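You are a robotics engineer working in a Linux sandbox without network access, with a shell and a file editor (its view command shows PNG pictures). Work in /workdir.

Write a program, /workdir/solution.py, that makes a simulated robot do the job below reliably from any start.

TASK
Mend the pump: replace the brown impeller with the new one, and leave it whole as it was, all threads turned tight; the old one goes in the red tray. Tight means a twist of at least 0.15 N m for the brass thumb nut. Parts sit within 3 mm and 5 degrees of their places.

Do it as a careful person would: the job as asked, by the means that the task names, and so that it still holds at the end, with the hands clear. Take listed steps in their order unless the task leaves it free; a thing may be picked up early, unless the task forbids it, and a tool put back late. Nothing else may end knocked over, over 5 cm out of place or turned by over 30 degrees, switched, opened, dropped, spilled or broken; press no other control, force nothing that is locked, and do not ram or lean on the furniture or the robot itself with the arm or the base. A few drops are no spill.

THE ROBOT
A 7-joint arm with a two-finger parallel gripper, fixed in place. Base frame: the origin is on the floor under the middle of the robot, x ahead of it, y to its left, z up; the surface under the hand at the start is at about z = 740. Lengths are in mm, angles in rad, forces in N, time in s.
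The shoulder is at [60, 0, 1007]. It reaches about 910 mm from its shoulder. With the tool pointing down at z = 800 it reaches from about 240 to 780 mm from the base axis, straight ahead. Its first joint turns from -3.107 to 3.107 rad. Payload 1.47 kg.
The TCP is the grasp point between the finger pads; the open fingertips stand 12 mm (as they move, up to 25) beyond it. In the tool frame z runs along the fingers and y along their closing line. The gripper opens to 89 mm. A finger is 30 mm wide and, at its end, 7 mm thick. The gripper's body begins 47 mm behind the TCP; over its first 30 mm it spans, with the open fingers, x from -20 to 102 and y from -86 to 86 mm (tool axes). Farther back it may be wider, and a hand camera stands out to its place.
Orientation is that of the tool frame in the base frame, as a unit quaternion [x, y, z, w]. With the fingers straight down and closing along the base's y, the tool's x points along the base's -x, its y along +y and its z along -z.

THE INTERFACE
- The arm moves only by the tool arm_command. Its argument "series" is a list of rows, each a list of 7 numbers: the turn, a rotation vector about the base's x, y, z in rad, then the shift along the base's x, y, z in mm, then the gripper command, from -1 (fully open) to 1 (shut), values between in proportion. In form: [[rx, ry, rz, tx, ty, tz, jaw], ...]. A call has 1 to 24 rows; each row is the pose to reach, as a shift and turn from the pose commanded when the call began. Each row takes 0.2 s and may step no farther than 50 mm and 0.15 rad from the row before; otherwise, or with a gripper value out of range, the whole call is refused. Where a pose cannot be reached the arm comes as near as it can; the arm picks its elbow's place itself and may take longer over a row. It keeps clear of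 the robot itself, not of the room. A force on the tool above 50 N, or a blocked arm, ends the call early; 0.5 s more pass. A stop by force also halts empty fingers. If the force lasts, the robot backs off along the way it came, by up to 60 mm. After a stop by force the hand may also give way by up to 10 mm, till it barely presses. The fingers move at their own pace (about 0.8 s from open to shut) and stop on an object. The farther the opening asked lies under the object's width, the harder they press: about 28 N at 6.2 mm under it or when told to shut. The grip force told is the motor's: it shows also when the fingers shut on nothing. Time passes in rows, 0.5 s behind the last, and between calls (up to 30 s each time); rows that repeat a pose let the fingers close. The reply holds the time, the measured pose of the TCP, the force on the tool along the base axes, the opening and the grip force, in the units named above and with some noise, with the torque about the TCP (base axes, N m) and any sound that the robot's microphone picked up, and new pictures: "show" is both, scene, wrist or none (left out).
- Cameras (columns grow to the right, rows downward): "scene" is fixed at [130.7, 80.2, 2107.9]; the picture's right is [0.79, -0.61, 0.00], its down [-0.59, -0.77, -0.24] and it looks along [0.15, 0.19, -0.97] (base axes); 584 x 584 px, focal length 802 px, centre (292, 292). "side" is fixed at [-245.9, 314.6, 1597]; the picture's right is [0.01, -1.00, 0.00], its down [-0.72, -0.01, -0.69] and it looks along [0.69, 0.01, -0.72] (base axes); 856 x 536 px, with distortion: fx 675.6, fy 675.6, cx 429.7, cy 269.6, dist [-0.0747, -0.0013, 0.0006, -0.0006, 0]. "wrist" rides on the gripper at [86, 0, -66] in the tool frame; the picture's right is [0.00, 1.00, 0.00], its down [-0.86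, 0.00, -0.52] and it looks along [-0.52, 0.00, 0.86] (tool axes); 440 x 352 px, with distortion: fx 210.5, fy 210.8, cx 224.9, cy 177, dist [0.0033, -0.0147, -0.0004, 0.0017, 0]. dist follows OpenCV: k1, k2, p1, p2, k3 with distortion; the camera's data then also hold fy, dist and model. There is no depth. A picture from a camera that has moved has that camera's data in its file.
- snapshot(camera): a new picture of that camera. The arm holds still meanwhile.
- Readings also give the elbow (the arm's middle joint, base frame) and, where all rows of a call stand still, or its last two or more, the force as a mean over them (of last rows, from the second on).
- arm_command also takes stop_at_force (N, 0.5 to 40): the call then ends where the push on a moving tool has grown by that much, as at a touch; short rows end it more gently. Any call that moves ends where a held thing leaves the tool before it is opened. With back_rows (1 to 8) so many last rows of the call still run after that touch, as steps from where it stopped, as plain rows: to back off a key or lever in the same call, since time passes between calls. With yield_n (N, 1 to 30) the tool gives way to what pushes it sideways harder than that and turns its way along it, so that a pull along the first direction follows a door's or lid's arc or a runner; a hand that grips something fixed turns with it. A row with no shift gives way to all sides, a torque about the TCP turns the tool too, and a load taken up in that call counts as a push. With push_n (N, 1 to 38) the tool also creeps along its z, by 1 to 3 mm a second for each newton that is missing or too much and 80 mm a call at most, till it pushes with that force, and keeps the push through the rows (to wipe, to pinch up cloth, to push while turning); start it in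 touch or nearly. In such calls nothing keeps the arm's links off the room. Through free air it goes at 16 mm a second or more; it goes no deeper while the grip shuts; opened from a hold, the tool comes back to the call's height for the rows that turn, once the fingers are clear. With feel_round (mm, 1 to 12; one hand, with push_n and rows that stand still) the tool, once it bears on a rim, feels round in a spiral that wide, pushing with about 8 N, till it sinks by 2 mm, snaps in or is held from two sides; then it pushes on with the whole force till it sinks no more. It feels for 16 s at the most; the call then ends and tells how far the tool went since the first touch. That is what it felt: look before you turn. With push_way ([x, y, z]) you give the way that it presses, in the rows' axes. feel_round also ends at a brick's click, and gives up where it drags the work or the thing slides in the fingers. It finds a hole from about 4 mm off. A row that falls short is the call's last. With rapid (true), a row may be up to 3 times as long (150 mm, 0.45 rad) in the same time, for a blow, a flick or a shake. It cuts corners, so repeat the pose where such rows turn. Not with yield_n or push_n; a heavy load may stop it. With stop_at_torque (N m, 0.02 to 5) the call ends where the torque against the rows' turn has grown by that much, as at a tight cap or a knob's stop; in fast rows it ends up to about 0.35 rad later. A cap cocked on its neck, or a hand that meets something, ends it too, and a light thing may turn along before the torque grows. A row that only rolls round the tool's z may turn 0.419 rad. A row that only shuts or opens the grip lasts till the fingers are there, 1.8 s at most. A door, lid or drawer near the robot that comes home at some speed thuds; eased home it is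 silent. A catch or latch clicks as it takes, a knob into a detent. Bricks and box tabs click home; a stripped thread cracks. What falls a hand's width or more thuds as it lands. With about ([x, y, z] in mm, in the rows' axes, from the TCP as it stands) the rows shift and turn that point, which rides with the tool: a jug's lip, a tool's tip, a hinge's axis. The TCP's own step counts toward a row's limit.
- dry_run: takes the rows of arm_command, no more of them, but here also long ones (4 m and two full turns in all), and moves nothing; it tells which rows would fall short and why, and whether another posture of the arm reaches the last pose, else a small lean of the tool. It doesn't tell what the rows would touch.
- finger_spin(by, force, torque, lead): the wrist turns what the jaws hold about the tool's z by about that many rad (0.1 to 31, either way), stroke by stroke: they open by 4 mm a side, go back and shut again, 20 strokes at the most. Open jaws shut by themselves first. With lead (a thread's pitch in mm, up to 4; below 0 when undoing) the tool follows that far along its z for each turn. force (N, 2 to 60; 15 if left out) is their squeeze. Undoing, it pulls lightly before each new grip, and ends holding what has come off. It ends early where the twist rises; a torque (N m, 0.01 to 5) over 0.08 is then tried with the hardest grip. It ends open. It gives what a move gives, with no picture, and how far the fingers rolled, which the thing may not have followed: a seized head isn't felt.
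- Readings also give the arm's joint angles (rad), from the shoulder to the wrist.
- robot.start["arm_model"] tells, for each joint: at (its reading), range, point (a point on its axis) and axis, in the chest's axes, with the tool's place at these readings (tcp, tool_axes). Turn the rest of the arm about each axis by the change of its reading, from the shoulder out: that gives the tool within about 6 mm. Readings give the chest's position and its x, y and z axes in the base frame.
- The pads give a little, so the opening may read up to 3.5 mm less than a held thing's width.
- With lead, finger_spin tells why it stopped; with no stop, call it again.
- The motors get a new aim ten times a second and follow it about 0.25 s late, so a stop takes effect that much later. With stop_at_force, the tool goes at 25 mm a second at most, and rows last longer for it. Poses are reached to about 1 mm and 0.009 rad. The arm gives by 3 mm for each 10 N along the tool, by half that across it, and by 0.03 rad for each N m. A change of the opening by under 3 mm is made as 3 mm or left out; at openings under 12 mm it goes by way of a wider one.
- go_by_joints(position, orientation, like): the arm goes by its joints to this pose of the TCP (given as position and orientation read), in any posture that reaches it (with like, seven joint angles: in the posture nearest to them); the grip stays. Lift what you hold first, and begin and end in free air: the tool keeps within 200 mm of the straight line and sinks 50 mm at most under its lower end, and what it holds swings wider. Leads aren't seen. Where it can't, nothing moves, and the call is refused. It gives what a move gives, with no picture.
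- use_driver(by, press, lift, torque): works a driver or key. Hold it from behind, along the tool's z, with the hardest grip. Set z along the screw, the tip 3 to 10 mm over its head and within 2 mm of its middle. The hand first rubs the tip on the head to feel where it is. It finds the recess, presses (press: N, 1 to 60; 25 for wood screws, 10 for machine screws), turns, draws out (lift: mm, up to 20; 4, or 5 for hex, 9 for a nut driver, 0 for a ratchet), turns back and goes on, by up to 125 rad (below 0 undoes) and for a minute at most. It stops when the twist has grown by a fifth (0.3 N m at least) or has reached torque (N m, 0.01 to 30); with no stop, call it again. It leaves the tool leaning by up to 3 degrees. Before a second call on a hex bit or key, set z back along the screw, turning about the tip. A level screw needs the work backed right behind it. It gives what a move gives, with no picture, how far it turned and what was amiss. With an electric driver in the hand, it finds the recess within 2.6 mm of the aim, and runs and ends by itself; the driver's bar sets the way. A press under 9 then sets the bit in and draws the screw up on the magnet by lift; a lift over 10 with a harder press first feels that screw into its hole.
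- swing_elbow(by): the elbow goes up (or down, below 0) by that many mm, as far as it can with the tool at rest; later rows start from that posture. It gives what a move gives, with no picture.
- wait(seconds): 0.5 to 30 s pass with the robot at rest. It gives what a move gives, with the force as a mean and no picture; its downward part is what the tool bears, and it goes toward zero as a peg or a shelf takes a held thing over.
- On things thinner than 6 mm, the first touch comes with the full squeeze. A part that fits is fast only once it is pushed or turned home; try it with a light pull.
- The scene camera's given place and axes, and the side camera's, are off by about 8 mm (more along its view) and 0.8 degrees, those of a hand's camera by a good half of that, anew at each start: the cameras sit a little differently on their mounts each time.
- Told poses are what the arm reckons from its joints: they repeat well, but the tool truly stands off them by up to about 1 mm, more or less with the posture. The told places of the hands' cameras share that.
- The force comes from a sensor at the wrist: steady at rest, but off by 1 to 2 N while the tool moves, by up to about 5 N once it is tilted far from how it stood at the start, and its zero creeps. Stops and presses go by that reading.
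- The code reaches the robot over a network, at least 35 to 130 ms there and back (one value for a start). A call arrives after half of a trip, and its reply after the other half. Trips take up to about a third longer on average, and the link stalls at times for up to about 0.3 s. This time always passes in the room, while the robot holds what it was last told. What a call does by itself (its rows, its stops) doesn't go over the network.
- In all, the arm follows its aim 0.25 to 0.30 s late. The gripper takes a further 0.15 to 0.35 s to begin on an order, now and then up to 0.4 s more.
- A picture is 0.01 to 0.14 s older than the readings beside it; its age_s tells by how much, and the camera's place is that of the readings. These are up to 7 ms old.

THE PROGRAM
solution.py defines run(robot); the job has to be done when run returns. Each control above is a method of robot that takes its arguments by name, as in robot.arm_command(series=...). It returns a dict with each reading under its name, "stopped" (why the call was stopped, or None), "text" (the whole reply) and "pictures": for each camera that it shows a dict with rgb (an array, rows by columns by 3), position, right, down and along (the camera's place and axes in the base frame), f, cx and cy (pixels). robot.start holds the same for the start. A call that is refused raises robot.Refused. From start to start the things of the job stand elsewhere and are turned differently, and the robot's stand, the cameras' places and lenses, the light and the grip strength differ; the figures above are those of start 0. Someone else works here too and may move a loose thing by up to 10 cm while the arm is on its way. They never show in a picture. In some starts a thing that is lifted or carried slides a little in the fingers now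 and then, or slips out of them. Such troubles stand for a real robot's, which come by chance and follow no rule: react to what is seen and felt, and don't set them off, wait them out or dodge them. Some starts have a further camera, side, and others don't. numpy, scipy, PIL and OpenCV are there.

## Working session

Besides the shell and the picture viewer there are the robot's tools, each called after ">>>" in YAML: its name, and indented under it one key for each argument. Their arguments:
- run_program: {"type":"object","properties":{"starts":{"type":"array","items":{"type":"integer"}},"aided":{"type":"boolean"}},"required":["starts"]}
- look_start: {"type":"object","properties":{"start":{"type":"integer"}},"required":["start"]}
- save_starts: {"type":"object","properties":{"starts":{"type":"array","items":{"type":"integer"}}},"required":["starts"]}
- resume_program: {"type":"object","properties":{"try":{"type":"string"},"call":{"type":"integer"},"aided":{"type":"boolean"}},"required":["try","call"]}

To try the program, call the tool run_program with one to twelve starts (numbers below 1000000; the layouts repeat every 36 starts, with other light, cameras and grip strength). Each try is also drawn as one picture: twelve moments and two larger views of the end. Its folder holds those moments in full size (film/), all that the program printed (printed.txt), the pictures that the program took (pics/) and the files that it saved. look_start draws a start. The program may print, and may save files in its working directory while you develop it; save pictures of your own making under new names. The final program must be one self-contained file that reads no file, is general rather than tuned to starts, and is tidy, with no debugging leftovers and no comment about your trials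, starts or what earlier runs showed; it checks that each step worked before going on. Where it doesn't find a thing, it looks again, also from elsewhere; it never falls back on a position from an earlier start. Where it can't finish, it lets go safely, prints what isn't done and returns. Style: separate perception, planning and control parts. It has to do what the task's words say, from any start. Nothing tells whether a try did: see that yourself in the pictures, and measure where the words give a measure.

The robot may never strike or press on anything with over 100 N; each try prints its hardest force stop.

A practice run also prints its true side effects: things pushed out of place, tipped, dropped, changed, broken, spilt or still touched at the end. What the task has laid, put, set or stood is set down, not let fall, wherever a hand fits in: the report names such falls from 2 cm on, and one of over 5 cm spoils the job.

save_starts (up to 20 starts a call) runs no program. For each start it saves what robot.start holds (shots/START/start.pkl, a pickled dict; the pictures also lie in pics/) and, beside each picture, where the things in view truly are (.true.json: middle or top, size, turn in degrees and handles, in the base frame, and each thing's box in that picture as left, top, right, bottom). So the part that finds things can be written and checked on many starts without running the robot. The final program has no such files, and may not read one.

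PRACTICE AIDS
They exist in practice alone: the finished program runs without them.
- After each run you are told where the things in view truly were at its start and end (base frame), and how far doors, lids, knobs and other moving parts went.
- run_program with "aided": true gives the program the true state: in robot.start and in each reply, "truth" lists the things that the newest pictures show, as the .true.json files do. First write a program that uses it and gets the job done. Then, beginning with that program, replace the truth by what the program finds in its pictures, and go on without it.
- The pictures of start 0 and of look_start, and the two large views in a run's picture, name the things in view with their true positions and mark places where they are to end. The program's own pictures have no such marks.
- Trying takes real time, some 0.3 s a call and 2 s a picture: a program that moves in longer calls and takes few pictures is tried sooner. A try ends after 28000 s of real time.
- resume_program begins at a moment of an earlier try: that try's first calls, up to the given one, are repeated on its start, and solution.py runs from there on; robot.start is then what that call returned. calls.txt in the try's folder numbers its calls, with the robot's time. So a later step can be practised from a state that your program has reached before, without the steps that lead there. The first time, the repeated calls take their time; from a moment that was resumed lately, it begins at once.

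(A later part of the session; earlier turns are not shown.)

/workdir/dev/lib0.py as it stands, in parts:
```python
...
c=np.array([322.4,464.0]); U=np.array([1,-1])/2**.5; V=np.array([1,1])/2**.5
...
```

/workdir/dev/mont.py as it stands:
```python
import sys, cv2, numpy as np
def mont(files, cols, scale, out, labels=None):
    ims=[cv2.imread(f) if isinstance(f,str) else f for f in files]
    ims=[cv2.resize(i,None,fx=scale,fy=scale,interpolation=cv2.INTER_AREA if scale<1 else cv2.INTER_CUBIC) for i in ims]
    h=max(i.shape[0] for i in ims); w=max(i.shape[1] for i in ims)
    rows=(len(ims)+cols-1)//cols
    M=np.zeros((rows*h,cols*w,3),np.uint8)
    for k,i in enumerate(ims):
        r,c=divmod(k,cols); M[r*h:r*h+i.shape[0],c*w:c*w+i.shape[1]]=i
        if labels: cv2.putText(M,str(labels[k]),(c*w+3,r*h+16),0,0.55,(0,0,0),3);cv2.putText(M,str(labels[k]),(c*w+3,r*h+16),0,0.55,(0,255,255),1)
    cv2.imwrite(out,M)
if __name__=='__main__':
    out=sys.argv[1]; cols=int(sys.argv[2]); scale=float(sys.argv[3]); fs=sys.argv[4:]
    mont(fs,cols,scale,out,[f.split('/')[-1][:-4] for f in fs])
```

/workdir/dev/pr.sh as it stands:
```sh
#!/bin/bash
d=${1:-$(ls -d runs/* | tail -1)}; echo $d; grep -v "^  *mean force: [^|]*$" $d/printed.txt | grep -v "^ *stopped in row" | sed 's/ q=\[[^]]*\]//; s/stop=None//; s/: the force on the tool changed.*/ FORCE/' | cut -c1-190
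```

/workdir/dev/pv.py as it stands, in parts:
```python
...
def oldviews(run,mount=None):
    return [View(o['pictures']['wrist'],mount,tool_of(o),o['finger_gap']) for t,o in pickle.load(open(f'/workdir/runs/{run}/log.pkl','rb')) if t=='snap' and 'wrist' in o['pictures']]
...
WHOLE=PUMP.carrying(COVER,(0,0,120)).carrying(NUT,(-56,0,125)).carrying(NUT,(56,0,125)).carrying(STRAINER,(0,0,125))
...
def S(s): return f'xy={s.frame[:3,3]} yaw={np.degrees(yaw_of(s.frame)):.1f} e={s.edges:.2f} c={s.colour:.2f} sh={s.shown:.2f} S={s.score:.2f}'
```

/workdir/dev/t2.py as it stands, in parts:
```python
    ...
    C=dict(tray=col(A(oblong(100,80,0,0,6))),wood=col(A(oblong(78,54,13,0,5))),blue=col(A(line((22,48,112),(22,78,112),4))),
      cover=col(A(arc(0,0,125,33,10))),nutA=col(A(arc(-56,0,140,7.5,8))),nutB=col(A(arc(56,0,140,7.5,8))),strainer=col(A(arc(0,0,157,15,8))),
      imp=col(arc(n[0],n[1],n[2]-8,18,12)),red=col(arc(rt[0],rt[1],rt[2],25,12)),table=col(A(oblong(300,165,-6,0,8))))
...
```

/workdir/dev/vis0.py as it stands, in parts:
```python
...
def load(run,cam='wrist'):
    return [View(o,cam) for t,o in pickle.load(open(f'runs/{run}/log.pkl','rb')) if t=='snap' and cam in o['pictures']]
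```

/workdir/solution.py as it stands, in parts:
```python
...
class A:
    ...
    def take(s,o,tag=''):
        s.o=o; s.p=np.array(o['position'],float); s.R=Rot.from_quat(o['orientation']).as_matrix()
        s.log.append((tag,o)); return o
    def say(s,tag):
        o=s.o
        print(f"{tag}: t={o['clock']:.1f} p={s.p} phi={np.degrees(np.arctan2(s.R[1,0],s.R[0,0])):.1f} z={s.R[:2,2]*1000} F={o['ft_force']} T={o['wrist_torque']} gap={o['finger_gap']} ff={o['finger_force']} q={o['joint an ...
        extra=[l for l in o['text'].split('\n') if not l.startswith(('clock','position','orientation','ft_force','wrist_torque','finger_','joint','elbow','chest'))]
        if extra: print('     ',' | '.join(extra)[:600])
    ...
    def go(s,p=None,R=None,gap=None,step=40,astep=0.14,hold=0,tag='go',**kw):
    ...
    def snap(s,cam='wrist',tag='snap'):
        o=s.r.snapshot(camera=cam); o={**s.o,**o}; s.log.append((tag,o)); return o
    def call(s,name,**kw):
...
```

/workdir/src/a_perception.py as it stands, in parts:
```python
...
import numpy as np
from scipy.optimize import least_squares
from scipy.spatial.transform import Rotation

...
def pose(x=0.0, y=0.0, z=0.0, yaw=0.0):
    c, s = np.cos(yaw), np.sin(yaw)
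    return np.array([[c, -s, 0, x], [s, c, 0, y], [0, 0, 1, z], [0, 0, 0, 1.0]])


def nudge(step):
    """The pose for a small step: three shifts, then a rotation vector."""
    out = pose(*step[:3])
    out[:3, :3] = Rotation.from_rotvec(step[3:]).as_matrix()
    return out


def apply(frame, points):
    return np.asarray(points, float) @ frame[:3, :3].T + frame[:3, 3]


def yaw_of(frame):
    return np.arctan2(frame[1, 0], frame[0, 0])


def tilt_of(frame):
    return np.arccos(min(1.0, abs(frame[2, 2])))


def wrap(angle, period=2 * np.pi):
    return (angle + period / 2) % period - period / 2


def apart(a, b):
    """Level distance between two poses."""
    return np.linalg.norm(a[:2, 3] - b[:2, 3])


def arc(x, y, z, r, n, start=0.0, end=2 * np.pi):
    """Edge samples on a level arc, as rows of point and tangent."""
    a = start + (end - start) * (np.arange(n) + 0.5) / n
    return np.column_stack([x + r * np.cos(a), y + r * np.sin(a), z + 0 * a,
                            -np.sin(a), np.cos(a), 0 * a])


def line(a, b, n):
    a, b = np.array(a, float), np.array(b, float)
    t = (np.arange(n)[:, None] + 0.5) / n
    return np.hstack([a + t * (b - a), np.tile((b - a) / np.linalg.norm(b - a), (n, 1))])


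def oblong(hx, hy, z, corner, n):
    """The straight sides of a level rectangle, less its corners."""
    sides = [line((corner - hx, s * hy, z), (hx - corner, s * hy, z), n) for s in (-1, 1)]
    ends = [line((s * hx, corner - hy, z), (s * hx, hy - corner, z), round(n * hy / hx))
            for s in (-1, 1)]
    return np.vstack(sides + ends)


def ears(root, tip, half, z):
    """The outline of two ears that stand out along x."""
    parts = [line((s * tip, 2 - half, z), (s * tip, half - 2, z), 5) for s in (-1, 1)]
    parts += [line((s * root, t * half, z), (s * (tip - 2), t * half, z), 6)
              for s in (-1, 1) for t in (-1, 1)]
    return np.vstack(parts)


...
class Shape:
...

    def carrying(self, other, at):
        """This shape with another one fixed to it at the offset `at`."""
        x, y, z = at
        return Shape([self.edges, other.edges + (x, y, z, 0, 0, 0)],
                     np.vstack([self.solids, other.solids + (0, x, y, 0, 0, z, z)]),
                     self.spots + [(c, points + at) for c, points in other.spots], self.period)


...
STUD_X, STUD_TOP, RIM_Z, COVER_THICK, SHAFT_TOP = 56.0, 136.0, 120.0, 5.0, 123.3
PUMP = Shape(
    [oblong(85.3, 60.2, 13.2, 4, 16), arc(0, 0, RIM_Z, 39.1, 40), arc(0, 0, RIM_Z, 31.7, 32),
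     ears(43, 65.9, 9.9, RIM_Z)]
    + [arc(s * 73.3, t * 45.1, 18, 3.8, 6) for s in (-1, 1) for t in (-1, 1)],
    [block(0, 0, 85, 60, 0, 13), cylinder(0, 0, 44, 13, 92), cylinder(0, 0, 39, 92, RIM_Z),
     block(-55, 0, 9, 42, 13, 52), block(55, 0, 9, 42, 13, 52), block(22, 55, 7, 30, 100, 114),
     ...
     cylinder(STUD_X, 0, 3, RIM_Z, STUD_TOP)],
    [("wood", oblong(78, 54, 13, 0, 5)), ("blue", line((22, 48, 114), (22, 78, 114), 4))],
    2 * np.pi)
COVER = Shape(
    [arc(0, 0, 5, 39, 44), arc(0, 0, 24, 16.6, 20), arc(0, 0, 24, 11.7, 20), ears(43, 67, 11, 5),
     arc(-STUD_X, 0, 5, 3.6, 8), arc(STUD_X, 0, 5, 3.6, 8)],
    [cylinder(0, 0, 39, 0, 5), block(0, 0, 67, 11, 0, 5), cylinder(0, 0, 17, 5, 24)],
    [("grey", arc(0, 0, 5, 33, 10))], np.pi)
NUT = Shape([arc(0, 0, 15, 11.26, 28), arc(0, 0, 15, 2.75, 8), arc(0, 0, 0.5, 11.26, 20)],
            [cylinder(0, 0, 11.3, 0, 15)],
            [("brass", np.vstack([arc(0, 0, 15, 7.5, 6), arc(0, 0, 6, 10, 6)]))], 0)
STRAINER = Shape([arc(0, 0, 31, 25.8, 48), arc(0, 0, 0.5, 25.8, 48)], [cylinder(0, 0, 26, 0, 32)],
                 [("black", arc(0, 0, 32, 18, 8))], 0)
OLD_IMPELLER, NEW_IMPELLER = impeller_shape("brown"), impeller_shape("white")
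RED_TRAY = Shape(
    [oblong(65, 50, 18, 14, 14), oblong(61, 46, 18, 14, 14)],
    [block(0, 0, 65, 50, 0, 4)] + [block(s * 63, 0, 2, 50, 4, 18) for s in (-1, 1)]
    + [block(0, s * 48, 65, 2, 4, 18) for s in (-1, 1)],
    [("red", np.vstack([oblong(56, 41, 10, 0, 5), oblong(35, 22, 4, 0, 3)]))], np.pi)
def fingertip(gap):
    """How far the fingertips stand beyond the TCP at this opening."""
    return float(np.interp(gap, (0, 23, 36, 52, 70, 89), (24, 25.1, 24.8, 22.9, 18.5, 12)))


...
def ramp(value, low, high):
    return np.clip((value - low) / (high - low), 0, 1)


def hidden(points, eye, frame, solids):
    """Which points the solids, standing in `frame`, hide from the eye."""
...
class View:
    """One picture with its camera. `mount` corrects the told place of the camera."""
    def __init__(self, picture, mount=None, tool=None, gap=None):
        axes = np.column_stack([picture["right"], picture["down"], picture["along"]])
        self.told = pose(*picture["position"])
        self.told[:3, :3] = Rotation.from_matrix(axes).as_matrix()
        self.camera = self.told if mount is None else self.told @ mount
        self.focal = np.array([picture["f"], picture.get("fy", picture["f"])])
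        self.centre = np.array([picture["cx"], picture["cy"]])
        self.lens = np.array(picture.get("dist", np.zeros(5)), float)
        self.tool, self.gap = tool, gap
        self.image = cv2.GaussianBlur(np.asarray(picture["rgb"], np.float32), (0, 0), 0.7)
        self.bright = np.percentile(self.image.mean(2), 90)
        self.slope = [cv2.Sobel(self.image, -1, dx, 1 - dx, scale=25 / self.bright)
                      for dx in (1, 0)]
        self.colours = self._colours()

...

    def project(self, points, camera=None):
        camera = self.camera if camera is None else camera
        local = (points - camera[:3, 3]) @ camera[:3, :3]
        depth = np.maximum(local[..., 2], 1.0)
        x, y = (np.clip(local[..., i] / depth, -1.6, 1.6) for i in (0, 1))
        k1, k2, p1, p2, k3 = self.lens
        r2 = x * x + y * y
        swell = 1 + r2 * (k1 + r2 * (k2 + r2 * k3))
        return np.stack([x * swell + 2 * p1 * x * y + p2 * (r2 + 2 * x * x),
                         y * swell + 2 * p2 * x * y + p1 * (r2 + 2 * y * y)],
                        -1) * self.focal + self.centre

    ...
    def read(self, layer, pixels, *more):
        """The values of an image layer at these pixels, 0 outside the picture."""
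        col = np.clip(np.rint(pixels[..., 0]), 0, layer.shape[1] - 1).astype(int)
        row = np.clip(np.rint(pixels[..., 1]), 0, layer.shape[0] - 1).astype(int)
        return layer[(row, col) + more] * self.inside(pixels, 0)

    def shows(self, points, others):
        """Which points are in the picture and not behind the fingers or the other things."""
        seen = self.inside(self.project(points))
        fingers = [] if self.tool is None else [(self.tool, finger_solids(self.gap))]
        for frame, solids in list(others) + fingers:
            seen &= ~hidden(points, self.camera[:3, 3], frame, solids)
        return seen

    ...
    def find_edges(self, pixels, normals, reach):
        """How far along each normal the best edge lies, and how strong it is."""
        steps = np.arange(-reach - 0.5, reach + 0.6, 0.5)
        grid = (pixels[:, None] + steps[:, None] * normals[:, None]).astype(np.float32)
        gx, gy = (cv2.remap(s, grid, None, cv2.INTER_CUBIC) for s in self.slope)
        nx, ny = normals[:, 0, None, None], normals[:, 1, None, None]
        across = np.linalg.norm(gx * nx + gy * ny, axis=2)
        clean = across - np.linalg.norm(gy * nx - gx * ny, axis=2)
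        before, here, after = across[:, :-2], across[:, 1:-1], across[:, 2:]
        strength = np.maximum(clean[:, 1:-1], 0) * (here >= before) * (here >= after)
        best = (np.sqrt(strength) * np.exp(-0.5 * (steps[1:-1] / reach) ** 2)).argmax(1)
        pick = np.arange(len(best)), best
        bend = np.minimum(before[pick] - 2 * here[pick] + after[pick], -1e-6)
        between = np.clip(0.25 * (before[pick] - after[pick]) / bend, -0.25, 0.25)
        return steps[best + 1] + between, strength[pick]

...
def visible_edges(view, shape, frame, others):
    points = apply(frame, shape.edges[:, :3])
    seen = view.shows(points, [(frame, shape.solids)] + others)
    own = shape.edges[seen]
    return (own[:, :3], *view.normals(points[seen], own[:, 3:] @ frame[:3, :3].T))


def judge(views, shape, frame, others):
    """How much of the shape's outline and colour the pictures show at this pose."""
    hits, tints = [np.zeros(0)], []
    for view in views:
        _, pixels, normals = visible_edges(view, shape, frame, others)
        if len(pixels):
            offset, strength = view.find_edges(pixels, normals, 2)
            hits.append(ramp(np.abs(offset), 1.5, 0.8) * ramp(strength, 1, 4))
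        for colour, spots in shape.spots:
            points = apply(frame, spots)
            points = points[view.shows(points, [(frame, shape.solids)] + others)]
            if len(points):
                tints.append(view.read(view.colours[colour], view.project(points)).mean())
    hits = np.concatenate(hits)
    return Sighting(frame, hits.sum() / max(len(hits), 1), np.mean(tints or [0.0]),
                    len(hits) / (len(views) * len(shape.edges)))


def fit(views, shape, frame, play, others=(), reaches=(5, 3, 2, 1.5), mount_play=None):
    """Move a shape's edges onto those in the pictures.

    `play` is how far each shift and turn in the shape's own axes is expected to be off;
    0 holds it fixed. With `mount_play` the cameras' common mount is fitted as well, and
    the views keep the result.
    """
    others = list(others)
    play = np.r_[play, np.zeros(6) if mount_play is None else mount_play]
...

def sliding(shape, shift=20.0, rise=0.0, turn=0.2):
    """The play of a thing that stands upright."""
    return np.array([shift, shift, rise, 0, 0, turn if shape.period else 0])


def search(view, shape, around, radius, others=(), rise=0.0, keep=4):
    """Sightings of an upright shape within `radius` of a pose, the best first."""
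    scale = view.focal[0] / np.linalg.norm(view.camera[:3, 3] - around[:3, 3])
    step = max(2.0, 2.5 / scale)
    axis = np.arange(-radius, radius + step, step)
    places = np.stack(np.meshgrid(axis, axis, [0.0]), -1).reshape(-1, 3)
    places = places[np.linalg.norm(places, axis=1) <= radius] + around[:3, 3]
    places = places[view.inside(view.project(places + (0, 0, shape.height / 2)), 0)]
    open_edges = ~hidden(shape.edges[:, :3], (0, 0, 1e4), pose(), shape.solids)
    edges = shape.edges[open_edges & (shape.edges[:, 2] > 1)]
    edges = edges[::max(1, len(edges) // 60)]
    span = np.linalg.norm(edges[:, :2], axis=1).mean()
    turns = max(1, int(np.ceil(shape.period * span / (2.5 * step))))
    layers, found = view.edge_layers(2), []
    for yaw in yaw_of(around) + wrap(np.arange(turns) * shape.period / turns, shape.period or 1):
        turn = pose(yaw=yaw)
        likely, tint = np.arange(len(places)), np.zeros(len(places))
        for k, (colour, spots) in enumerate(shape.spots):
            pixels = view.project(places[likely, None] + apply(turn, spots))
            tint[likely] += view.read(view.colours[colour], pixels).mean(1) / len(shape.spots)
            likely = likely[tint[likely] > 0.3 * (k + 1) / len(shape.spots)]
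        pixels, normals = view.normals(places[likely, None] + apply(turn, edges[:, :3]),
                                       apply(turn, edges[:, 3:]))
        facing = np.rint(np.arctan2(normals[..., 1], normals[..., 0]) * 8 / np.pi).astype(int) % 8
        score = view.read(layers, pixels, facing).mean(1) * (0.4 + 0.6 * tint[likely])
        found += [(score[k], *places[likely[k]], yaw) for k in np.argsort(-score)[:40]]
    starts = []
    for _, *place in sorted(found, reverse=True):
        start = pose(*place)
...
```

```bash
cd /workdir; python3 - <<'E'
s=open('src/a_perception.py').read()
s=s.replace('from scipy.optimize import least_squares\n','')
a=s.index('def fit(views'); b=s.index('def sliding(')
s=s[:a]+'''def match_edges(view, shape, frame, others, reach):
    """Pairs the shape's visible edge points with the edges that the picture shows."""
    own, pixels, normals = visible_edges(view, shape, frame, others)
    offset, strength = view.find_edges(pixels, normals, reach)
    return own, pixels + offset[:, None] * normals, normals, ramp(strength, 1, 12)


def adjust(x, place, views, matches, scale):
    """Robust least squares over x, which a unit prior holds near zero.

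    `place(x)` gives the shape's pose and the cameras' mount (None: as the views have it).
    """
    def misfit(x):
        frame, mount = place(x)
        return np.concatenate([
            ((view.project(apply(frame, own), mount) - found) * normals).sum(1)
            for view, (own, found, normals, _) in zip(views, matches)])

    trust = np.concatenate([match[3] for match in matches]) / max(1.0, scale) ** 2
    for _ in range(5):
        error = misfit(x)
        slope = np.column_stack([(misfit(x + 1e-3 * e) - error) / 1e-3 for e in np.eye(len(x))])
        weighted = slope.T * trust / (1 + (error / scale) ** 2)
        x = x - np.linalg.solve(weighted @ slope + np.eye(len(x)), weighted @ error + x)
    return x


def fit(views, shape, frame, play, others=(), reaches=(5, 3, 2, 1.5), pivot=None):
    """Moves a shape's edges onto those in the pictures.

    `play` tells how far each shift and turn is expected to be off, in the axes of
    `pivot` (the shape's own if left out); 0 holds it fixed.
    """
    pivot = frame if pivot is None else pivot
    basis, rest = np.diag(play)[:, np.asarray(play) > 0], np.linalg.inv(pivot) @ frame

    def place(x):
        return pivot @ nudge(basis @ x) @ rest, None

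    x = np.zeros(basis.shape[1])
    for reach in reaches:
        matches = [match_edges(view, shape, place(x)[0], others, reach) for view in views]
        x = adjust(x, place, views, matches, reach / 4)
    return judge(views, shape, place(x)[0], others)


def calibrate(views, shape, frames, height):
    """Fits the hand camera's mount and the pose of one upright shape at a known height.

    `frames` are the poses that fit each view alone. The views keep the new mount.
    """
    start = pose(*np.mean([frame[:2, 3] for frame in frames], 0), height, yaw_of(frames[0]))

    def place(x):
        return (start @ pose(20 * x[0], 20 * x[1], 0, 0.1 * x[2]),
                nudge(x[3:] * (6, 6, 6, 0.01, 0.01, 0.01)))

    x = np.zeros(9)
    for scale, reach in ((20, 2), (3, 2), (0.8, 3), (0.5, 2), (0.4, 1.5)):
        matches = [match_edges(view, shape, frame, (), reach) for view, frame in zip(views, frames)]
        x = adjust(x, place, views, matches, scale)
        frame, mount = place(x)
        frames = [frame] * len(views) if scale < 10 else frames
        for view in views if scale < 10 else ():
            view.mount = mount
    return mount, min((judge([view], shape, frame, ()) for view in views), key=lambda s: s.edges)


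'''+s[b:]
s=s.replace('''        self.camera = self.told if mount is None else self.told @ mount
''','''        self.mount = pose() if mount is None else mount
''')
s=s.replace('''    def project(self, points, camera=None):
        camera = self.camera if camera is None else camera
''','''    @property
    def camera(self):
        return self.told @ self.mount

    def project(self, points, mount=None):
        camera = self.camera if mount is None else self.told @ mount
''')
s=s.replace('''        steps = np.arange(-reach - 0.5''','''        if len(pixels) == 0:
            return np.zeros(0), np.zeros(0)
        steps = np.arange(-reach - 0.5''')
s=s.replace("[(frame, shape.solids)] + others","[(frame, shape.solids), *others]")
s=s.replace("list(others) + fingers","[*others, *fingers]")
s=s.replace('''    hits, tints = [np.zeros(0)], []''','''    hits, tints = [], []''')
s=s.replace('''        if len(pixels):
            offset, strength = view.find_edges(pixels, normals, 2)
            hits.append(ramp(np.abs(offset), 1.5, 0.8) * ramp(strength, 1, 4))
''','''        offset, strength = view.find_edges(pixels, normals, 2)
        hits.append(ramp(np.abs(offset), 1.5, 0.8) * ramp(strength, 1, 4))
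''')
s+='''

def bare_ground(views, around, others, cell=4.0, span=480.0):
    """Points on the level of a pose, each with the radius of plain surface around it."""
    axis = np.arange(-span, span + cell, cell)
    points = np.stack(np.meshgrid(axis, axis, [0.0]), -1).reshape(-1, 3) + around[:3, 3]
    plain, marked = np.zeros(len(points)), np.zeros(len(points), bool)
    for view in views:
        steep = np.flatnonzero(np.linalg.norm(points - view.camera[:3, 3], axis=1)
                               < 1.7 * (view.camera[2, 3] - around[2, 3]))
        seen = steep[view.shows(points[steep], others)]
        slope = np.sqrt(sum((cv2.GaussianBlur(s, (0, 0), 1) ** 2).sum(2) for s in view.slope))
        rough = (slope > 7) | (view.image.mean(2) < 0.25 * view.bright)
        rough = cv2.dilate(rough.astype(np.uint8), np.ones((3, 3))) > 0
        plain[seen] += 1
        marked[seen] |= view.read(rough, view.project(points[seen]))
    free = np.pad(((plain >= 2) & ~marked).reshape(len(axis), -1), 1).astype(np.uint8)
    return points, cell * cv2.distanceTransform(free, cv2.DIST_L2, 5)[1:-1, 1:-1].ravel()
'''
open('src/a_perception.py','w').write(s)
E
cat > dev/t4.py <<'E'
from pv import *
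ims=[]
for run,c,sh,sel in(('016_start14',(392,605),WHOLE,slice(None)),('016_start30',(392,605),WHOLE,slice(None)),('005_start5',(322,463),WHOLE,slice(0,7)),('011_start5',(324,465),PUMP,slice(2,15)),('011_start5',(324,465),PUMP,slice(2,6))):
    vs=oldviews(run)[sel]; t=time.time()
    fr=[search(v,sh,pose(c[0]+10,c[1]-10,746,-np.pi/4),40,rise=8)[0] for v in vs]; print([round(f.score,2) for f in fr])
    M,r=calibrate(vs,sh,[f.frame for f in fr],746)
    print('   ',S(r),M[:3,3],np.degrees(Rotation.from_matrix(M[:3,:3]).as_rotvec()),f'{time.time()-t:.1f}s')
E
python3 dev/t4.py | sed 's/np.float64//g'
```

```text
[(0.85), (0.8), (0.84), (0.8)]
    xy=[391.91 604.14 746.  ] yaw=-44.7 e=0.83 c=0.96 sh=0.51 S=0.81 [4.18 5.56 4.99] [-0.22  0.21  0.13] 0.9s
[(0.85), (0.81), (0.74), (0.82)]
    xy=[392.86 604.95 746.  ] yaw=-45.3 e=0.85 c=0.95 sh=0.51 S=0.82 [-5.22 -0.19  7.23] [ 0.27 -0.26 -0.1 ] 0.8s
[(0.8), (0.83), (0.8), (0.82), (0.79), (0.8), (0.78)]
    xy=[321.34 463.25 746.  ] yaw=-44.8 e=0.81 c=0.95 sh=0.52 S=0.78 [-2.57 -0.51 -5.48] [0.05 0.17 0.46] 1.5s
[(0.79), (0.2), (0.82), (0.66), (0.87), (0.74), (0.85), (0.79), (0.83), (0.1), (0.79), (0.71), (0.74)]
    xy=[324.3  465.93 746.  ] yaw=-44.8 e=0.77 c=0.88 sh=0.72 S=0.71 [-2.73 -0.06 -5.52] [0.17 0.21 0.49] 2.3s
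[(0.79), (0.2), (0.82), (0.66)]
    xy=[324.03 465.74 746.  ] yaw=-44.7 e=0.81 c=0.81 sh=0.70 S=0.72 [-3.25 -0.28 -5.42] [0.04 0.31 0.38] 0.7s
```

```bash
cd /workdir; python3 - <<'E'
s=open('src/a_perception.py').read()
s=s.replace('''    [("wood", oblong(78, 54, 13, 0, 5)), ("blue", line((22, 48, 114), (22, 78, 114), 4))],
''','''    [("wood", oblong(78, 54, 13, 0, 5)), ("blue", line((22, 48, 114), (22, 78, 114), 4)),
     ("blue", arc(0, 0, RIM_Z, 35.5, 8))],
''')
s=s.replace('''    open_edges = ~hidden(shape.edges[:, :3], (0, 0, 1e4), pose(), shape.solids)
    edges = shape.edges[open_edges & (shape.edges[:, 2] > 1)]
''','''    edges = shape.edges[shape.uncovered(shape.edges[:, :3]) & (shape.edges[:, 2] > 1)]
    tints = [(colour, spots) for colour, spots in shape.spots if shape.uncovered(spots).any()]
''')
s=s.replace("enumerate(shape.spots):\n            pixels","enumerate(tints):\n            pixels").replace(".mean(1) / len(shape.spots)",".mean(1) / len(tints)").replace("(k + 1) / len(shape.spots)","(k + 1) / len(tints)")
s=s.replace('''    def carrying(self''','''    def uncovered(self, points):
        return ~hidden(points, (0, 0, 1e4), pose(), self.solids)

    def carrying(self''')
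open('src/a_perception.py','w').write(s)
E
cat > src/b_planning.py <<'E'


# ======================================================================================
# Planning
# ======================================================================================

SHOULDER = np.array([60.0, 0.0, 1007.0])
WORKTOP = 743.0
ROLL_LIMIT = 2.7


def bearing(frame):
    """The compass direction from the shoulder to a pose."""
    return np.arctan2(frame[1, 3] - SHOULDER[1], frame[0, 3] - SHOULDER[0])


def twist(tool):
    """The tool's roll, counted from the direction in which the arm reaches."""
    return wrap(yaw_of(tool) - bearing(tool))


def tool_pose(point, roll):
    return pose(*point, roll) @ np.diag([1.0, -1.0, -1.0, 1.0])


def tool_over(frame, height, roll):
    return tool_pose(frame[:3, 3] + (0, 0, height), roll)


def raised(frame, height):
    return pose(z=height) @ frame


def spare_reach(tool):
    """How much farther out the arm could hold the tool in this attitude."""
    wrist = tool[:3, 3] - 247 * tool[:3, 2] - SHOULDER
    return 76 + np.sqrt(max(649 ** 2 - wrist[2] ** 2, 0)) - np.linalg.norm(wrist[:2])


def drawn_in(tool, spare=8.0):
    """The pose itself, or the nearest one on the way to the shoulder that is in reach."""
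    short = max(0.0, spare - spare_reach(tool))
    return pose(*(-short * np.array([np.cos(bearing(tool)), np.sin(bearing(tool))]))) @ tool


def leaned(tool, spare=8.0):
    """The pose with its fingers leaning outward by as much as it takes to reach it."""
    out, axis = tool.copy(), np.array([np.sin(bearing(tool)), -np.cos(bearing(tool)), 0])
    for angle in np.arange(0, 0.5, 0.02):
        out[:3, :3] = Rotation.from_rotvec(angle * axis).as_matrix() @ tool[:3, :3]
        if spare_reach(out) >= spare:
            break
    return out


def glide(start, end, step):
    """Poses from start to end, one a row. The roll keeps away from the wrist's stop."""
    swing = twist(end) - twist(start) + wrap(bearing(end) - bearing(start))
    rest = Rotation.from_matrix((pose(yaw=-swing) @ end)[:3, :3] @ start[:3, :3].T).as_rotvec()
    shift = end[:3, 3] - start[:3, 3]
    rows = np.ceil(max(np.linalg.norm(shift) / step, (abs(swing) + np.linalg.norm(rest)) / 0.14, 1))
    path = []
    for t in np.arange(1, rows + 1) / rows:
        frame = pose(*(start[:3, 3] + t * shift), t * swing)
        frame[:3, :3] = frame[:3, :3] @ Rotation.from_rotvec(t * rest).as_matrix() @ start[:3, :3]
        path.append(frame)
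    return path


def route(start, end, height, step):
    """Up to the given height, across and down, pausing at the corners."""
    path, here = [], start
    for corner in (start, end):
        above = drawn_in(raised(corner, max(0.0, height - corner[2, 3])))
        if np.abs(above - here).max() > 0.01:
            path += glide(here, above, step) + [above]
            here = above
    return path + glide(here, end, step)


def outline(frame, solids):
    """Points along the upper edges of solids."""
    return apply(frame, np.vstack([
        (arc(0, 0, top, hx, 24) if is_round else oblong(hx, hy, top, 0, int(hx / 4) + 2))[:, :3]
        + (x, y, 0) for is_round, x, y, hx, hy, _, top in solids]))


def clearance(tool, gap, obstacles):
    """How near the hand comes to the obstacle points on its way down to this pose."""
    x, y, z = apply(np.linalg.inv(tool), obstacles).T
    hand = [(-15, 15, gap / 2 + 8, fingertip(gap)), (-18, 18, gap / 2 + 19, fingertip(gap) - 18),
            (-18, 18, gap / 2 + 48, -18), (-24, 24, 58, -44), (-32, 32, 58, -75),
            (0, 104, 22, -46), (-60, 0, 22, -68), (-45, 45, 45, -125)]
    return min(np.sqrt(np.maximum(np.maximum(back - x, x - front), 0) ** 2
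                       + np.maximum(np.abs(y) - half, 0) ** 2 + np.maximum(z - tip, 0) ** 2).min()
               for back, front, half, tip in hand)


def choose_roll(frame, height, gap, obstacles, rolls):
    """The first of the rolls that leaves the hand room over a pose, else the roomiest."""
    tools = [tool_over(frame, height, roll) for roll in rolls]
    tools = [tool for tool in tools if abs(twist(tool)) < ROLL_LIMIT]
    return yaw_of(max(tools, key=lambda tool: min(clearance(tool, gap, obstacles), 25)))


def rolls_near(roll):
    return [roll + 0.2 * k for k in sorted(range(-15, 16), key=abs)]


def choose_parking(ground, part, roll, near, obstacles):
    """A bare spot close to `near` where the part and the hand have room."""
    points, room = ground
    low = obstacles[:, :2]
    for point in sorted(points[room > part.radius + 22],
                        key=lambda p: np.linalg.norm(p[:2] - near[:2, 3]))[::3]:
        tool = tool_pose(point + (0, 0, part.grip_height), roll)
        if (spare_reach(tool) > 55 and abs(twist(tool)) < ROLL_LIMIT
                and np.linalg.norm(low - point[:2], axis=1).min() > part.radius + 40
                and clearance(tool, part.open_gap, obstacles) > 30):
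            return point
    return None


def survey_poses(around, height):
    """Places from which the hand camera looks over the worktop on both sides of a pose."""
    ahead = bearing(around)
    frame = pose(*around[:2, 3], height, ahead)
    return [drawn_in(tool_pose(apply(frame, (out, side, 0)), ahead + turn), 15)
            for out, side, turn in ((-70, 90, -1.3), (-110, -30, 0), (-80, -150, 0.9),
                                    (-50, -250, 1.5), (-120, -330, 0.6))]
E
cat > src/c_control.py <<'E'


# ======================================================================================
# Control: the arm
# ======================================================================================

class Mishap(Exception):
    """A step did not go as planned; it may be tried again."""


class Arm:
    """Moves the tool. `aim` is the commanded pose and `tool` the measured one."""

    def __init__(self, robot):
        self.robot = robot
        self.load = None
        self._read(robot.start)
        self.aim, self.opening = self.tool, self.gap

    def _read(self, reply):
        self.tool = pose(*reply["position"])
        self.tool[:3, :3] = Rotation.from_quat(reply["orientation"]).as_matrix()
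        self.gap, self.joints = reply["finger_gap"], reply["joint angles"]
        self.force, self.torque = np.array(reply["ft_force"]), np.array(reply["wrist_torque"])
        self.stopped, self.text = reply["stopped"], reply["text"]
        mean = re.search(r"mean force: \[(.*?)\]", self.text)
        if mean:
            self.force = np.array([float(value) for value in mean.group(1).split(",")])

    def _send(self, rows, end, **options):
        """Runs rows of (turn, shift, opening) that end at the pose `end`."""
        series = [[*map(float, turn), *map(float, shift), float(np.clip(1 - opening / 44.5, -1, 1))]
                  for turn, shift, opening in rows]
        self._read(self.robot.arm_command(series=series, **options))
        self.opening = rows[-1][2]
        gives = self.stopped or "push_n" in options or "yield_n" in options
        self.aim = self.tool if gives else end
        if self.load is not None and self.gap < self.load - 4:
            self.load = None
            raise Mishap("the part slipped out of the fingers")

    def follow(self, path, **options):
        """Goes through the poses, one a row. Tells whether it got to the end."""
        for k in range(0, len(path), 20):
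            rows = [(Rotation.from_matrix(frame[:3, :3] @ self.aim[:3, :3].T).as_rotvec(),
                     frame[:3, 3] - self.aim[:3, 3], self.opening) for frame in path[k:k + 20]]
            self._send(rows, path[k:k + 20][-1], **options)
            if self.stopped:
                return False
        return True

    def move(self, target, step=30.0, over=None):
        """Goes to a pose through free air: straight, or by way of the height `over`."""
        path = glide(self.aim, target, step) if over is None else route(self.aim, target, over, step)
        if not self.follow(path):
            raise Mishap(f"the arm was stopped: {self.stopped}")
        if self._miss(target) > 2:
            self.aim = self.tool
            if not self.follow(glide(self.aim, target, step)) or self._miss(target) > 4:
                raise Mishap("the arm fell short of a pose")

    def _miss(self, target):
        turn = Rotation.from_matrix(target[:3, :3] @ self.tool[:3, :3].T).magnitude()
        return max(np.linalg.norm(target[:3, 3] - self.tool[:3, 3]), 70 * turn)

    def trim(self, target, tolerance=0.4):
        """Corrects what is left between the measured pose and one that was moved to."""
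        for _ in range(3):
            if self._miss(target) < tolerance:
                break
            self.follow(glide(self.aim, target @ np.linalg.inv(self.tool) @ self.aim, 10))

    def rise(self, height, step=10.0, **options):
        """Goes straight up, or down if negative. Tells whether it went all the way."""
        return self.follow(glide(self.aim, raised(self.aim, height), step), **options)

    def touch(self, depth, force=3.0, step=1.0):
        """Creeps down by at most `depth`. Tells whether it met something."""
        return not self.rise(-depth, step, stop_at_force=force)

    def rest(self, rows=3, **options):
        self._send([(np.zeros(3), np.zeros(3), self.opening)] * rows, self.aim, **options)

    def spin(self, angle, step=0.4, lead=0.0, **options):
        """Rolls about the upright, anticlockwise from above, rising by `lead` a turn."""
        count = int(np.ceil(abs(angle) / step))
        for rows in np.array_split(np.arange(count), np.ceil(count / 24)):
            angles = np.arange(1, len(rows) + 1) * angle / count
            rises, axis = lead * angles / (2 * np.pi), -self.aim[:3, 2]
            end = raised(self.aim @ pose(yaw=-angles[-1]), rises[-1])
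            self._send([(a * axis, (0, 0, z), self.opening) for a, z in zip(angles, rises)],
                       end, **options)
            if self.stopped:
                return False
        return True

    def open(self, gap):
        self.load = None
        if abs(gap - self.opening) > 1:
            self._send([(np.zeros(3), np.zeros(3), gap)], self.aim)

    def grip(self, width):
        self.open(width - 7)
        if not -3.5 < self.gap - width < 1.5:
            raise Mishap(f"the fingers closed to {self.gap:.1f} mm, not on the part")
        self.load = width

    def straighten(self, target):
        """Goes to a pose by the joints, with the elbow upright."""
        turn = bearing(target)
        self._read(self.robot.go_by_joints(
            position=[float(v) for v in target[:3, 3]],
            orientation=[float(v) for v in Rotation.from_matrix(target[:3, :3]).as_quat()],
            like=[float(v) for v in (turn, 0.2, 0, 1.7, 0, 1.2, -twist(target))]))
        self.aim = target

    def picture(self, camera):
        return self.robot.snapshot(camera=camera)["pictures"][camera]


# ======================================================================================
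# Control: what is where
# ======================================================================================

SURE, SEEN = 0.6, 0.42


class Thing:
    """Something on the worktop. `frame` is its pose, None until it is found."""

    def __init__(self, name, shape):
        self.name, self.shape, self.frame = name, shape, None
        self.state = "loose"
        self.radius = np.linalg.norm(shape.edges[:, :2], axis=1).max()


class Part(Thing):
    """A part of the pump: "fitted" at its `seat`, "held" in the hand or "loose".

    It is gripped across `width`, with the TCP `grip_height` above its foot. On its way
    onto the pump it can first touch `entry` above its seat.
    """

    def __init__(self, name, shape, seat, width, open_gap, grip_height, entry, state="fitted"):
        super().__init__(name, shape)
        self.seat, self.width, self.open_gap = np.array(seat, float), width, open_gap
        self.grip_height, self.entry, self.state = grip_height, entry, state
        self.in_hand = None


class Bench:
    """Keeps track of the things with the hand camera."""

    def __init__(self, arm):
        self.arm, self.mount, self.ground = arm, pose(), None
        top = RIM_Z + COVER_THICK
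        self.pump, self.tray = Thing("pump", PUMP), Thing("red tray", RED_TRAY)
        self.strainer = Part("strainer", STRAINER, (0, 0, top), 52, 70, 31, 19)
        self.nuts = [Part("thumb nut", NUT, (x, 0, top), 23, 35, 28, STUD_TOP - top)
                     for x in (STUD_X, -STUD_X)]
        self.cover = Part("cover", COVER, (0, 0, RIM_Z), 34, 50, 33, STUD_TOP - RIM_Z)
        self.old = Part("brown impeller", OLD_IMPELLER, (0, 0, 104.5), 16, 30, 39.5, 19)
        self.new = Part("new impeller", NEW_IMPELLER, (0, 0, 104.5), 16, 30, 39.5, 19, "loose")
        self.parts = [self.strainer, *self.nuts, self.cover, self.old, self.new]

    def shape_of(self, thing):
        shape = thing.shape
        for part in self.parts if thing is self.pump else ():
            if part.state == "fitted":
                shape = shape.carrying(part.shape, part.seat)
        return shape

    def seat_of(self, part):
        return self.pump.frame @ pose(*part.seat)

    def standing(self):
        return [thing for thing in (self.pump, self.tray, *self.parts)
                if thing.state == "loose" and thing.frame is not None]

    def held(self):
        return next((part for part in self.parts if part.state == "held"), None)

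    def others(self, thing=None):
        """The solids of all things but this one, the held part included."""
        solids = [(other.frame, self.shape_of(other).solids)
                  for other in self.standing() if other is not thing]
        part = self.held()
        if part not in (None, thing):
            solids.append((self.arm.tool @ part.in_hand, part.shape.solids))
        return solids

    def obstacles(self, thing=None):
        return np.vstack([outline(other.frame, self.shape_of(other).solids)
                          for other in self.standing() if other is not thing])

    def travel_height(self):
        part = self.held()
        hang = 25 if part is None else part.in_hand[2, 3]
        return self.pump.frame[2, 3] + self.shape_of(self.pump).height + hang + 22

    def travel(self, target):
        self.arm.move(target, 30 if self.held() else 45, self.travel_height())

    def look(self):
        return View(self.arm.picture("wrist"), self.mount, self.arm.tool, self.arm.gap)

    def spot(self, thing, view, radius=140.0, around=None):
        """The best sighting of a thing in one view, near its last place or another."""
        shape, others, found = self.shape_of(thing), self.others(thing), []
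        rise = 0 if thing is self.pump else 4
        if thing.frame is not None:
            found = [fit([view], shape, thing.frame, sliding(shape), others)]
        if not found or found[0].score < SURE:
            found += search(view, shape, thing.frame if around is None else around,
                            radius, others, rise)
        twins = [other.frame for other in self.standing()
                 if other is not thing and other.shape is thing.shape]
        found = [s for s in found if s.score > SEEN and all(apart(s.frame, t) > 15 for t in twins)]
        return max(found, key=lambda sighting: sighting.score, default=None)

    def refresh(self, view, skip=None):
        """Follows the things that ought to show in this view and have been moved."""
        for thing in self.standing():
            shown = judge([view], self.shape_of(thing), thing.frame, self.others(thing)).shown
            if thing is not skip and shown > 0.35:
                seen = self.spot(thing, view)
                if seen and seen.score > SURE and apart(seen.frame, thing.frame) > 3:
                    thing.frame = seen.frame

    def survey(self, wanted):
        """Looks over the whole worktop for these things and for bare ground."""
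        level = pose(*self.pump.frame[:2, 3], self.pump.frame[2, 3] - 3)
        views, best = [], {}
        for tool in survey_poses(level, self.travel_height() + 60):
            self.travel(tool)
            views.append(self.look())
            for thing in wanted:
                seen = self.spot(thing, views[-1], 520, level)
                if seen and seen.score > best.get(thing, 0):
                    best[thing], thing.frame = seen.score, seen.frame
        self.ground = bare_ground(views, level, self.others())
        for thing in wanted:
            if thing not in best:
                raise Mishap(f"the {thing.name} is not to be seen")

    def overhead(self, frame, roll, back=80.0):
        """Looks at a pose from the travel height, with the camera nearly straight above it."""
        tool = tool_pose((*frame[:2, 3], self.travel_height()), roll) @ pose(x=-back)
        self.travel(drawn_in(tool, 12))
        return self.look()

    def sight(self, thing, roll):
        """Finds a thing anew from above. Returns the view that shows it."""
        for attempt in range(4):
            if attempt == 2 or thing.frame is None:
                self.survey([thing])
            view = self.overhead(thing.frame, roll + 0.7 * (attempt % 2), 60)
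            self.refresh(view, thing)
            seen = self.spot(thing, view)
            if seen:
                moved, thing.frame = apart(seen.frame, thing.frame), seen.frame
                if moved < 30:
                    return view
        raise Mishap(f"the {thing.name} is not to be seen")

    def measure_pump(self):
        """Fits the pump closely from where the hand is. Returns the view."""
        view = self.look()
        shape = self.shape_of(self.pump)
        seen = fit([view], shape, self.pump.frame, sliding(shape, rise=0.3), self.others(self.pump))
        if seen.score < SEEN or apart(seen.frame, self.pump.frame) > 8:
            raise Mishap("the pump is not where it was")
        seen.frame[2, 3] = self.pump.frame[2, 3]
        self.pump.frame = seen.frame
        return view

    def measure_held(self, part, view):
        """Fits how the part sits in the fingers."""
        play = (1.0, 0.5, 0.3, 0, 0, 0.03 if part.shape.period else 0)
        seen = fit([view], part.shape, self.arm.tool @ part.in_hand, play, (), (3, 2, 1.5),
                   self.arm.tool @ pose(z=15))
        part.in_hand = np.linalg.inv(self.arm.tool) @ seen.frame

    def find_pump(self):
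        """Finds the pump roughly: in the fixed cameras, else by sweeping the hand camera."""
        arm, shape = self.arm, self.shape_of(self.pump)
        pictures = [p for name, p in arm.robot.start["pictures"].items() if name != "wrist"]
        scene = View(arm.robot.start["pictures"]["scene"]).camera
        middle = pose(*(scene[:3, 3] + scene[:3, 2] * (WORKTOP - scene[2, 3]) / scene[2, 2]))
        views = [View(picture) for picture in pictures]
        for tool in [None] + survey_poses(middle, WORKTOP + 330):
            if tool is not None:
                arm.straighten(tool)
                views = [self.look(), View(arm.picture("scene"))]
            for view in views:
                found = search(view, shape, middle, 600, rise=15)
                if found and found[0].score > SEEN:
                    frame = found[0].frame
                    self.pump.frame = pose(*frame[:2, 3], WORKTOP, yaw_of(frame))
                    return
        raise Mishap("the pump is not to be seen")

    def calibrate(self):
        """Measures the pump and the hand camera's mount from several sides and by a touch."""
        arm, pump, shape = self.arm, self.pump, self.shape_of(self.pump)
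        ahead, views, frames = bearing(pump.frame), [], []
        arm.straighten(drawn_in(tool_over(pump.frame, 290, ahead + 1.2) @ pose(x=-40), 20))
        for turn, back, height in ((1.2, 40, 270), (1.9, 0, 215), (0.7, 55, 210), (-0.6, 0, 230),
                                   (-1.9, 45, 215), (-1.0, 10, 205), (0, 20, 210)):
            self.travel(drawn_in(tool_over(pump.frame, height, ahead + turn) @ pose(x=-back), 12))
            view = self.look()
            found = search(view, shape, pump.frame, 30 if views else 160, rise=10, keep=3)
            if not found or found[0].score < SEEN:
                raise Mishap("the pump is not where it was")
            views.append(view)
            frames.append(found[0].frame)
            pump.frame = found[0].frame
        height = np.median([frame[2, 3] for frame in frames])
        pump.frame = calibrate(views, shape, frames, height)[1].frame
        arm.open(0)
        top = drawn_in(tool_over(pump.frame, shape.height + fingertip(0) + 16, ahead), 6)
        arm.move(top)
        if not arm.touch(32, 2.5, 1.5):
            raise Mishap("the top of the pump was not felt")
        height = arm.tool[2, 3] - fingertip(0) - shape.height
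        arm.move(top)
        mount, seen = calibrate(views, shape, frames, height)
        if seen.edges < SURE:
            raise Mishap("the views of the pump disagree")
        self.mount, pump.frame = mount, seen.frame


# ======================================================================================
# Control: the job
# ======================================================================================

PITCH = 1.0
TIGHT = 0.25


class Repair:
    """The steps of the job. Each one can be called again after a mishap."""

    def __init__(self, robot):
        self.arm = Arm(robot)
        self.bench = Bench(self.arm)
        self.dragged = np.zeros(3)

    def steps(self):
        bench = self.bench
        return [("find the pump", self.find_pump),
                ("find the new impeller and the red tray", bench.survey, [bench.new, bench.tray]),
                ("take off the strainer", self.take_off, bench.strainer),
                ("bring the pump into reach", self.draw_near),
                ("take off the first nut", self.take_off, bench.nuts[0]),
                ("take off the second nut", self.take_off, bench.nuts[1]),
                ("take off the cover", self.take_off, bench.cover),
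                ("put the brown impeller in the red tray", self.scrap, bench.old),
                ("press on the new impeller", self.fit_impeller, bench.new),
                ("put on the cover", self.fit_cover, bench.cover),
                ("screw on the second nut", self.fit_nut, bench.nuts[1]),
                ("screw on the first nut", self.fit_nut, bench.nuts[0]),
                ("put the pump back in its place", self.push_back),
                ("press on the strainer", self.fit_strainer, bench.strainer)]

    def find_pump(self):
        self.bench.find_pump()
        self.bench.calibrate()

    def square_roll(self):
        """The roll at which the fingers close along the pump's ears."""
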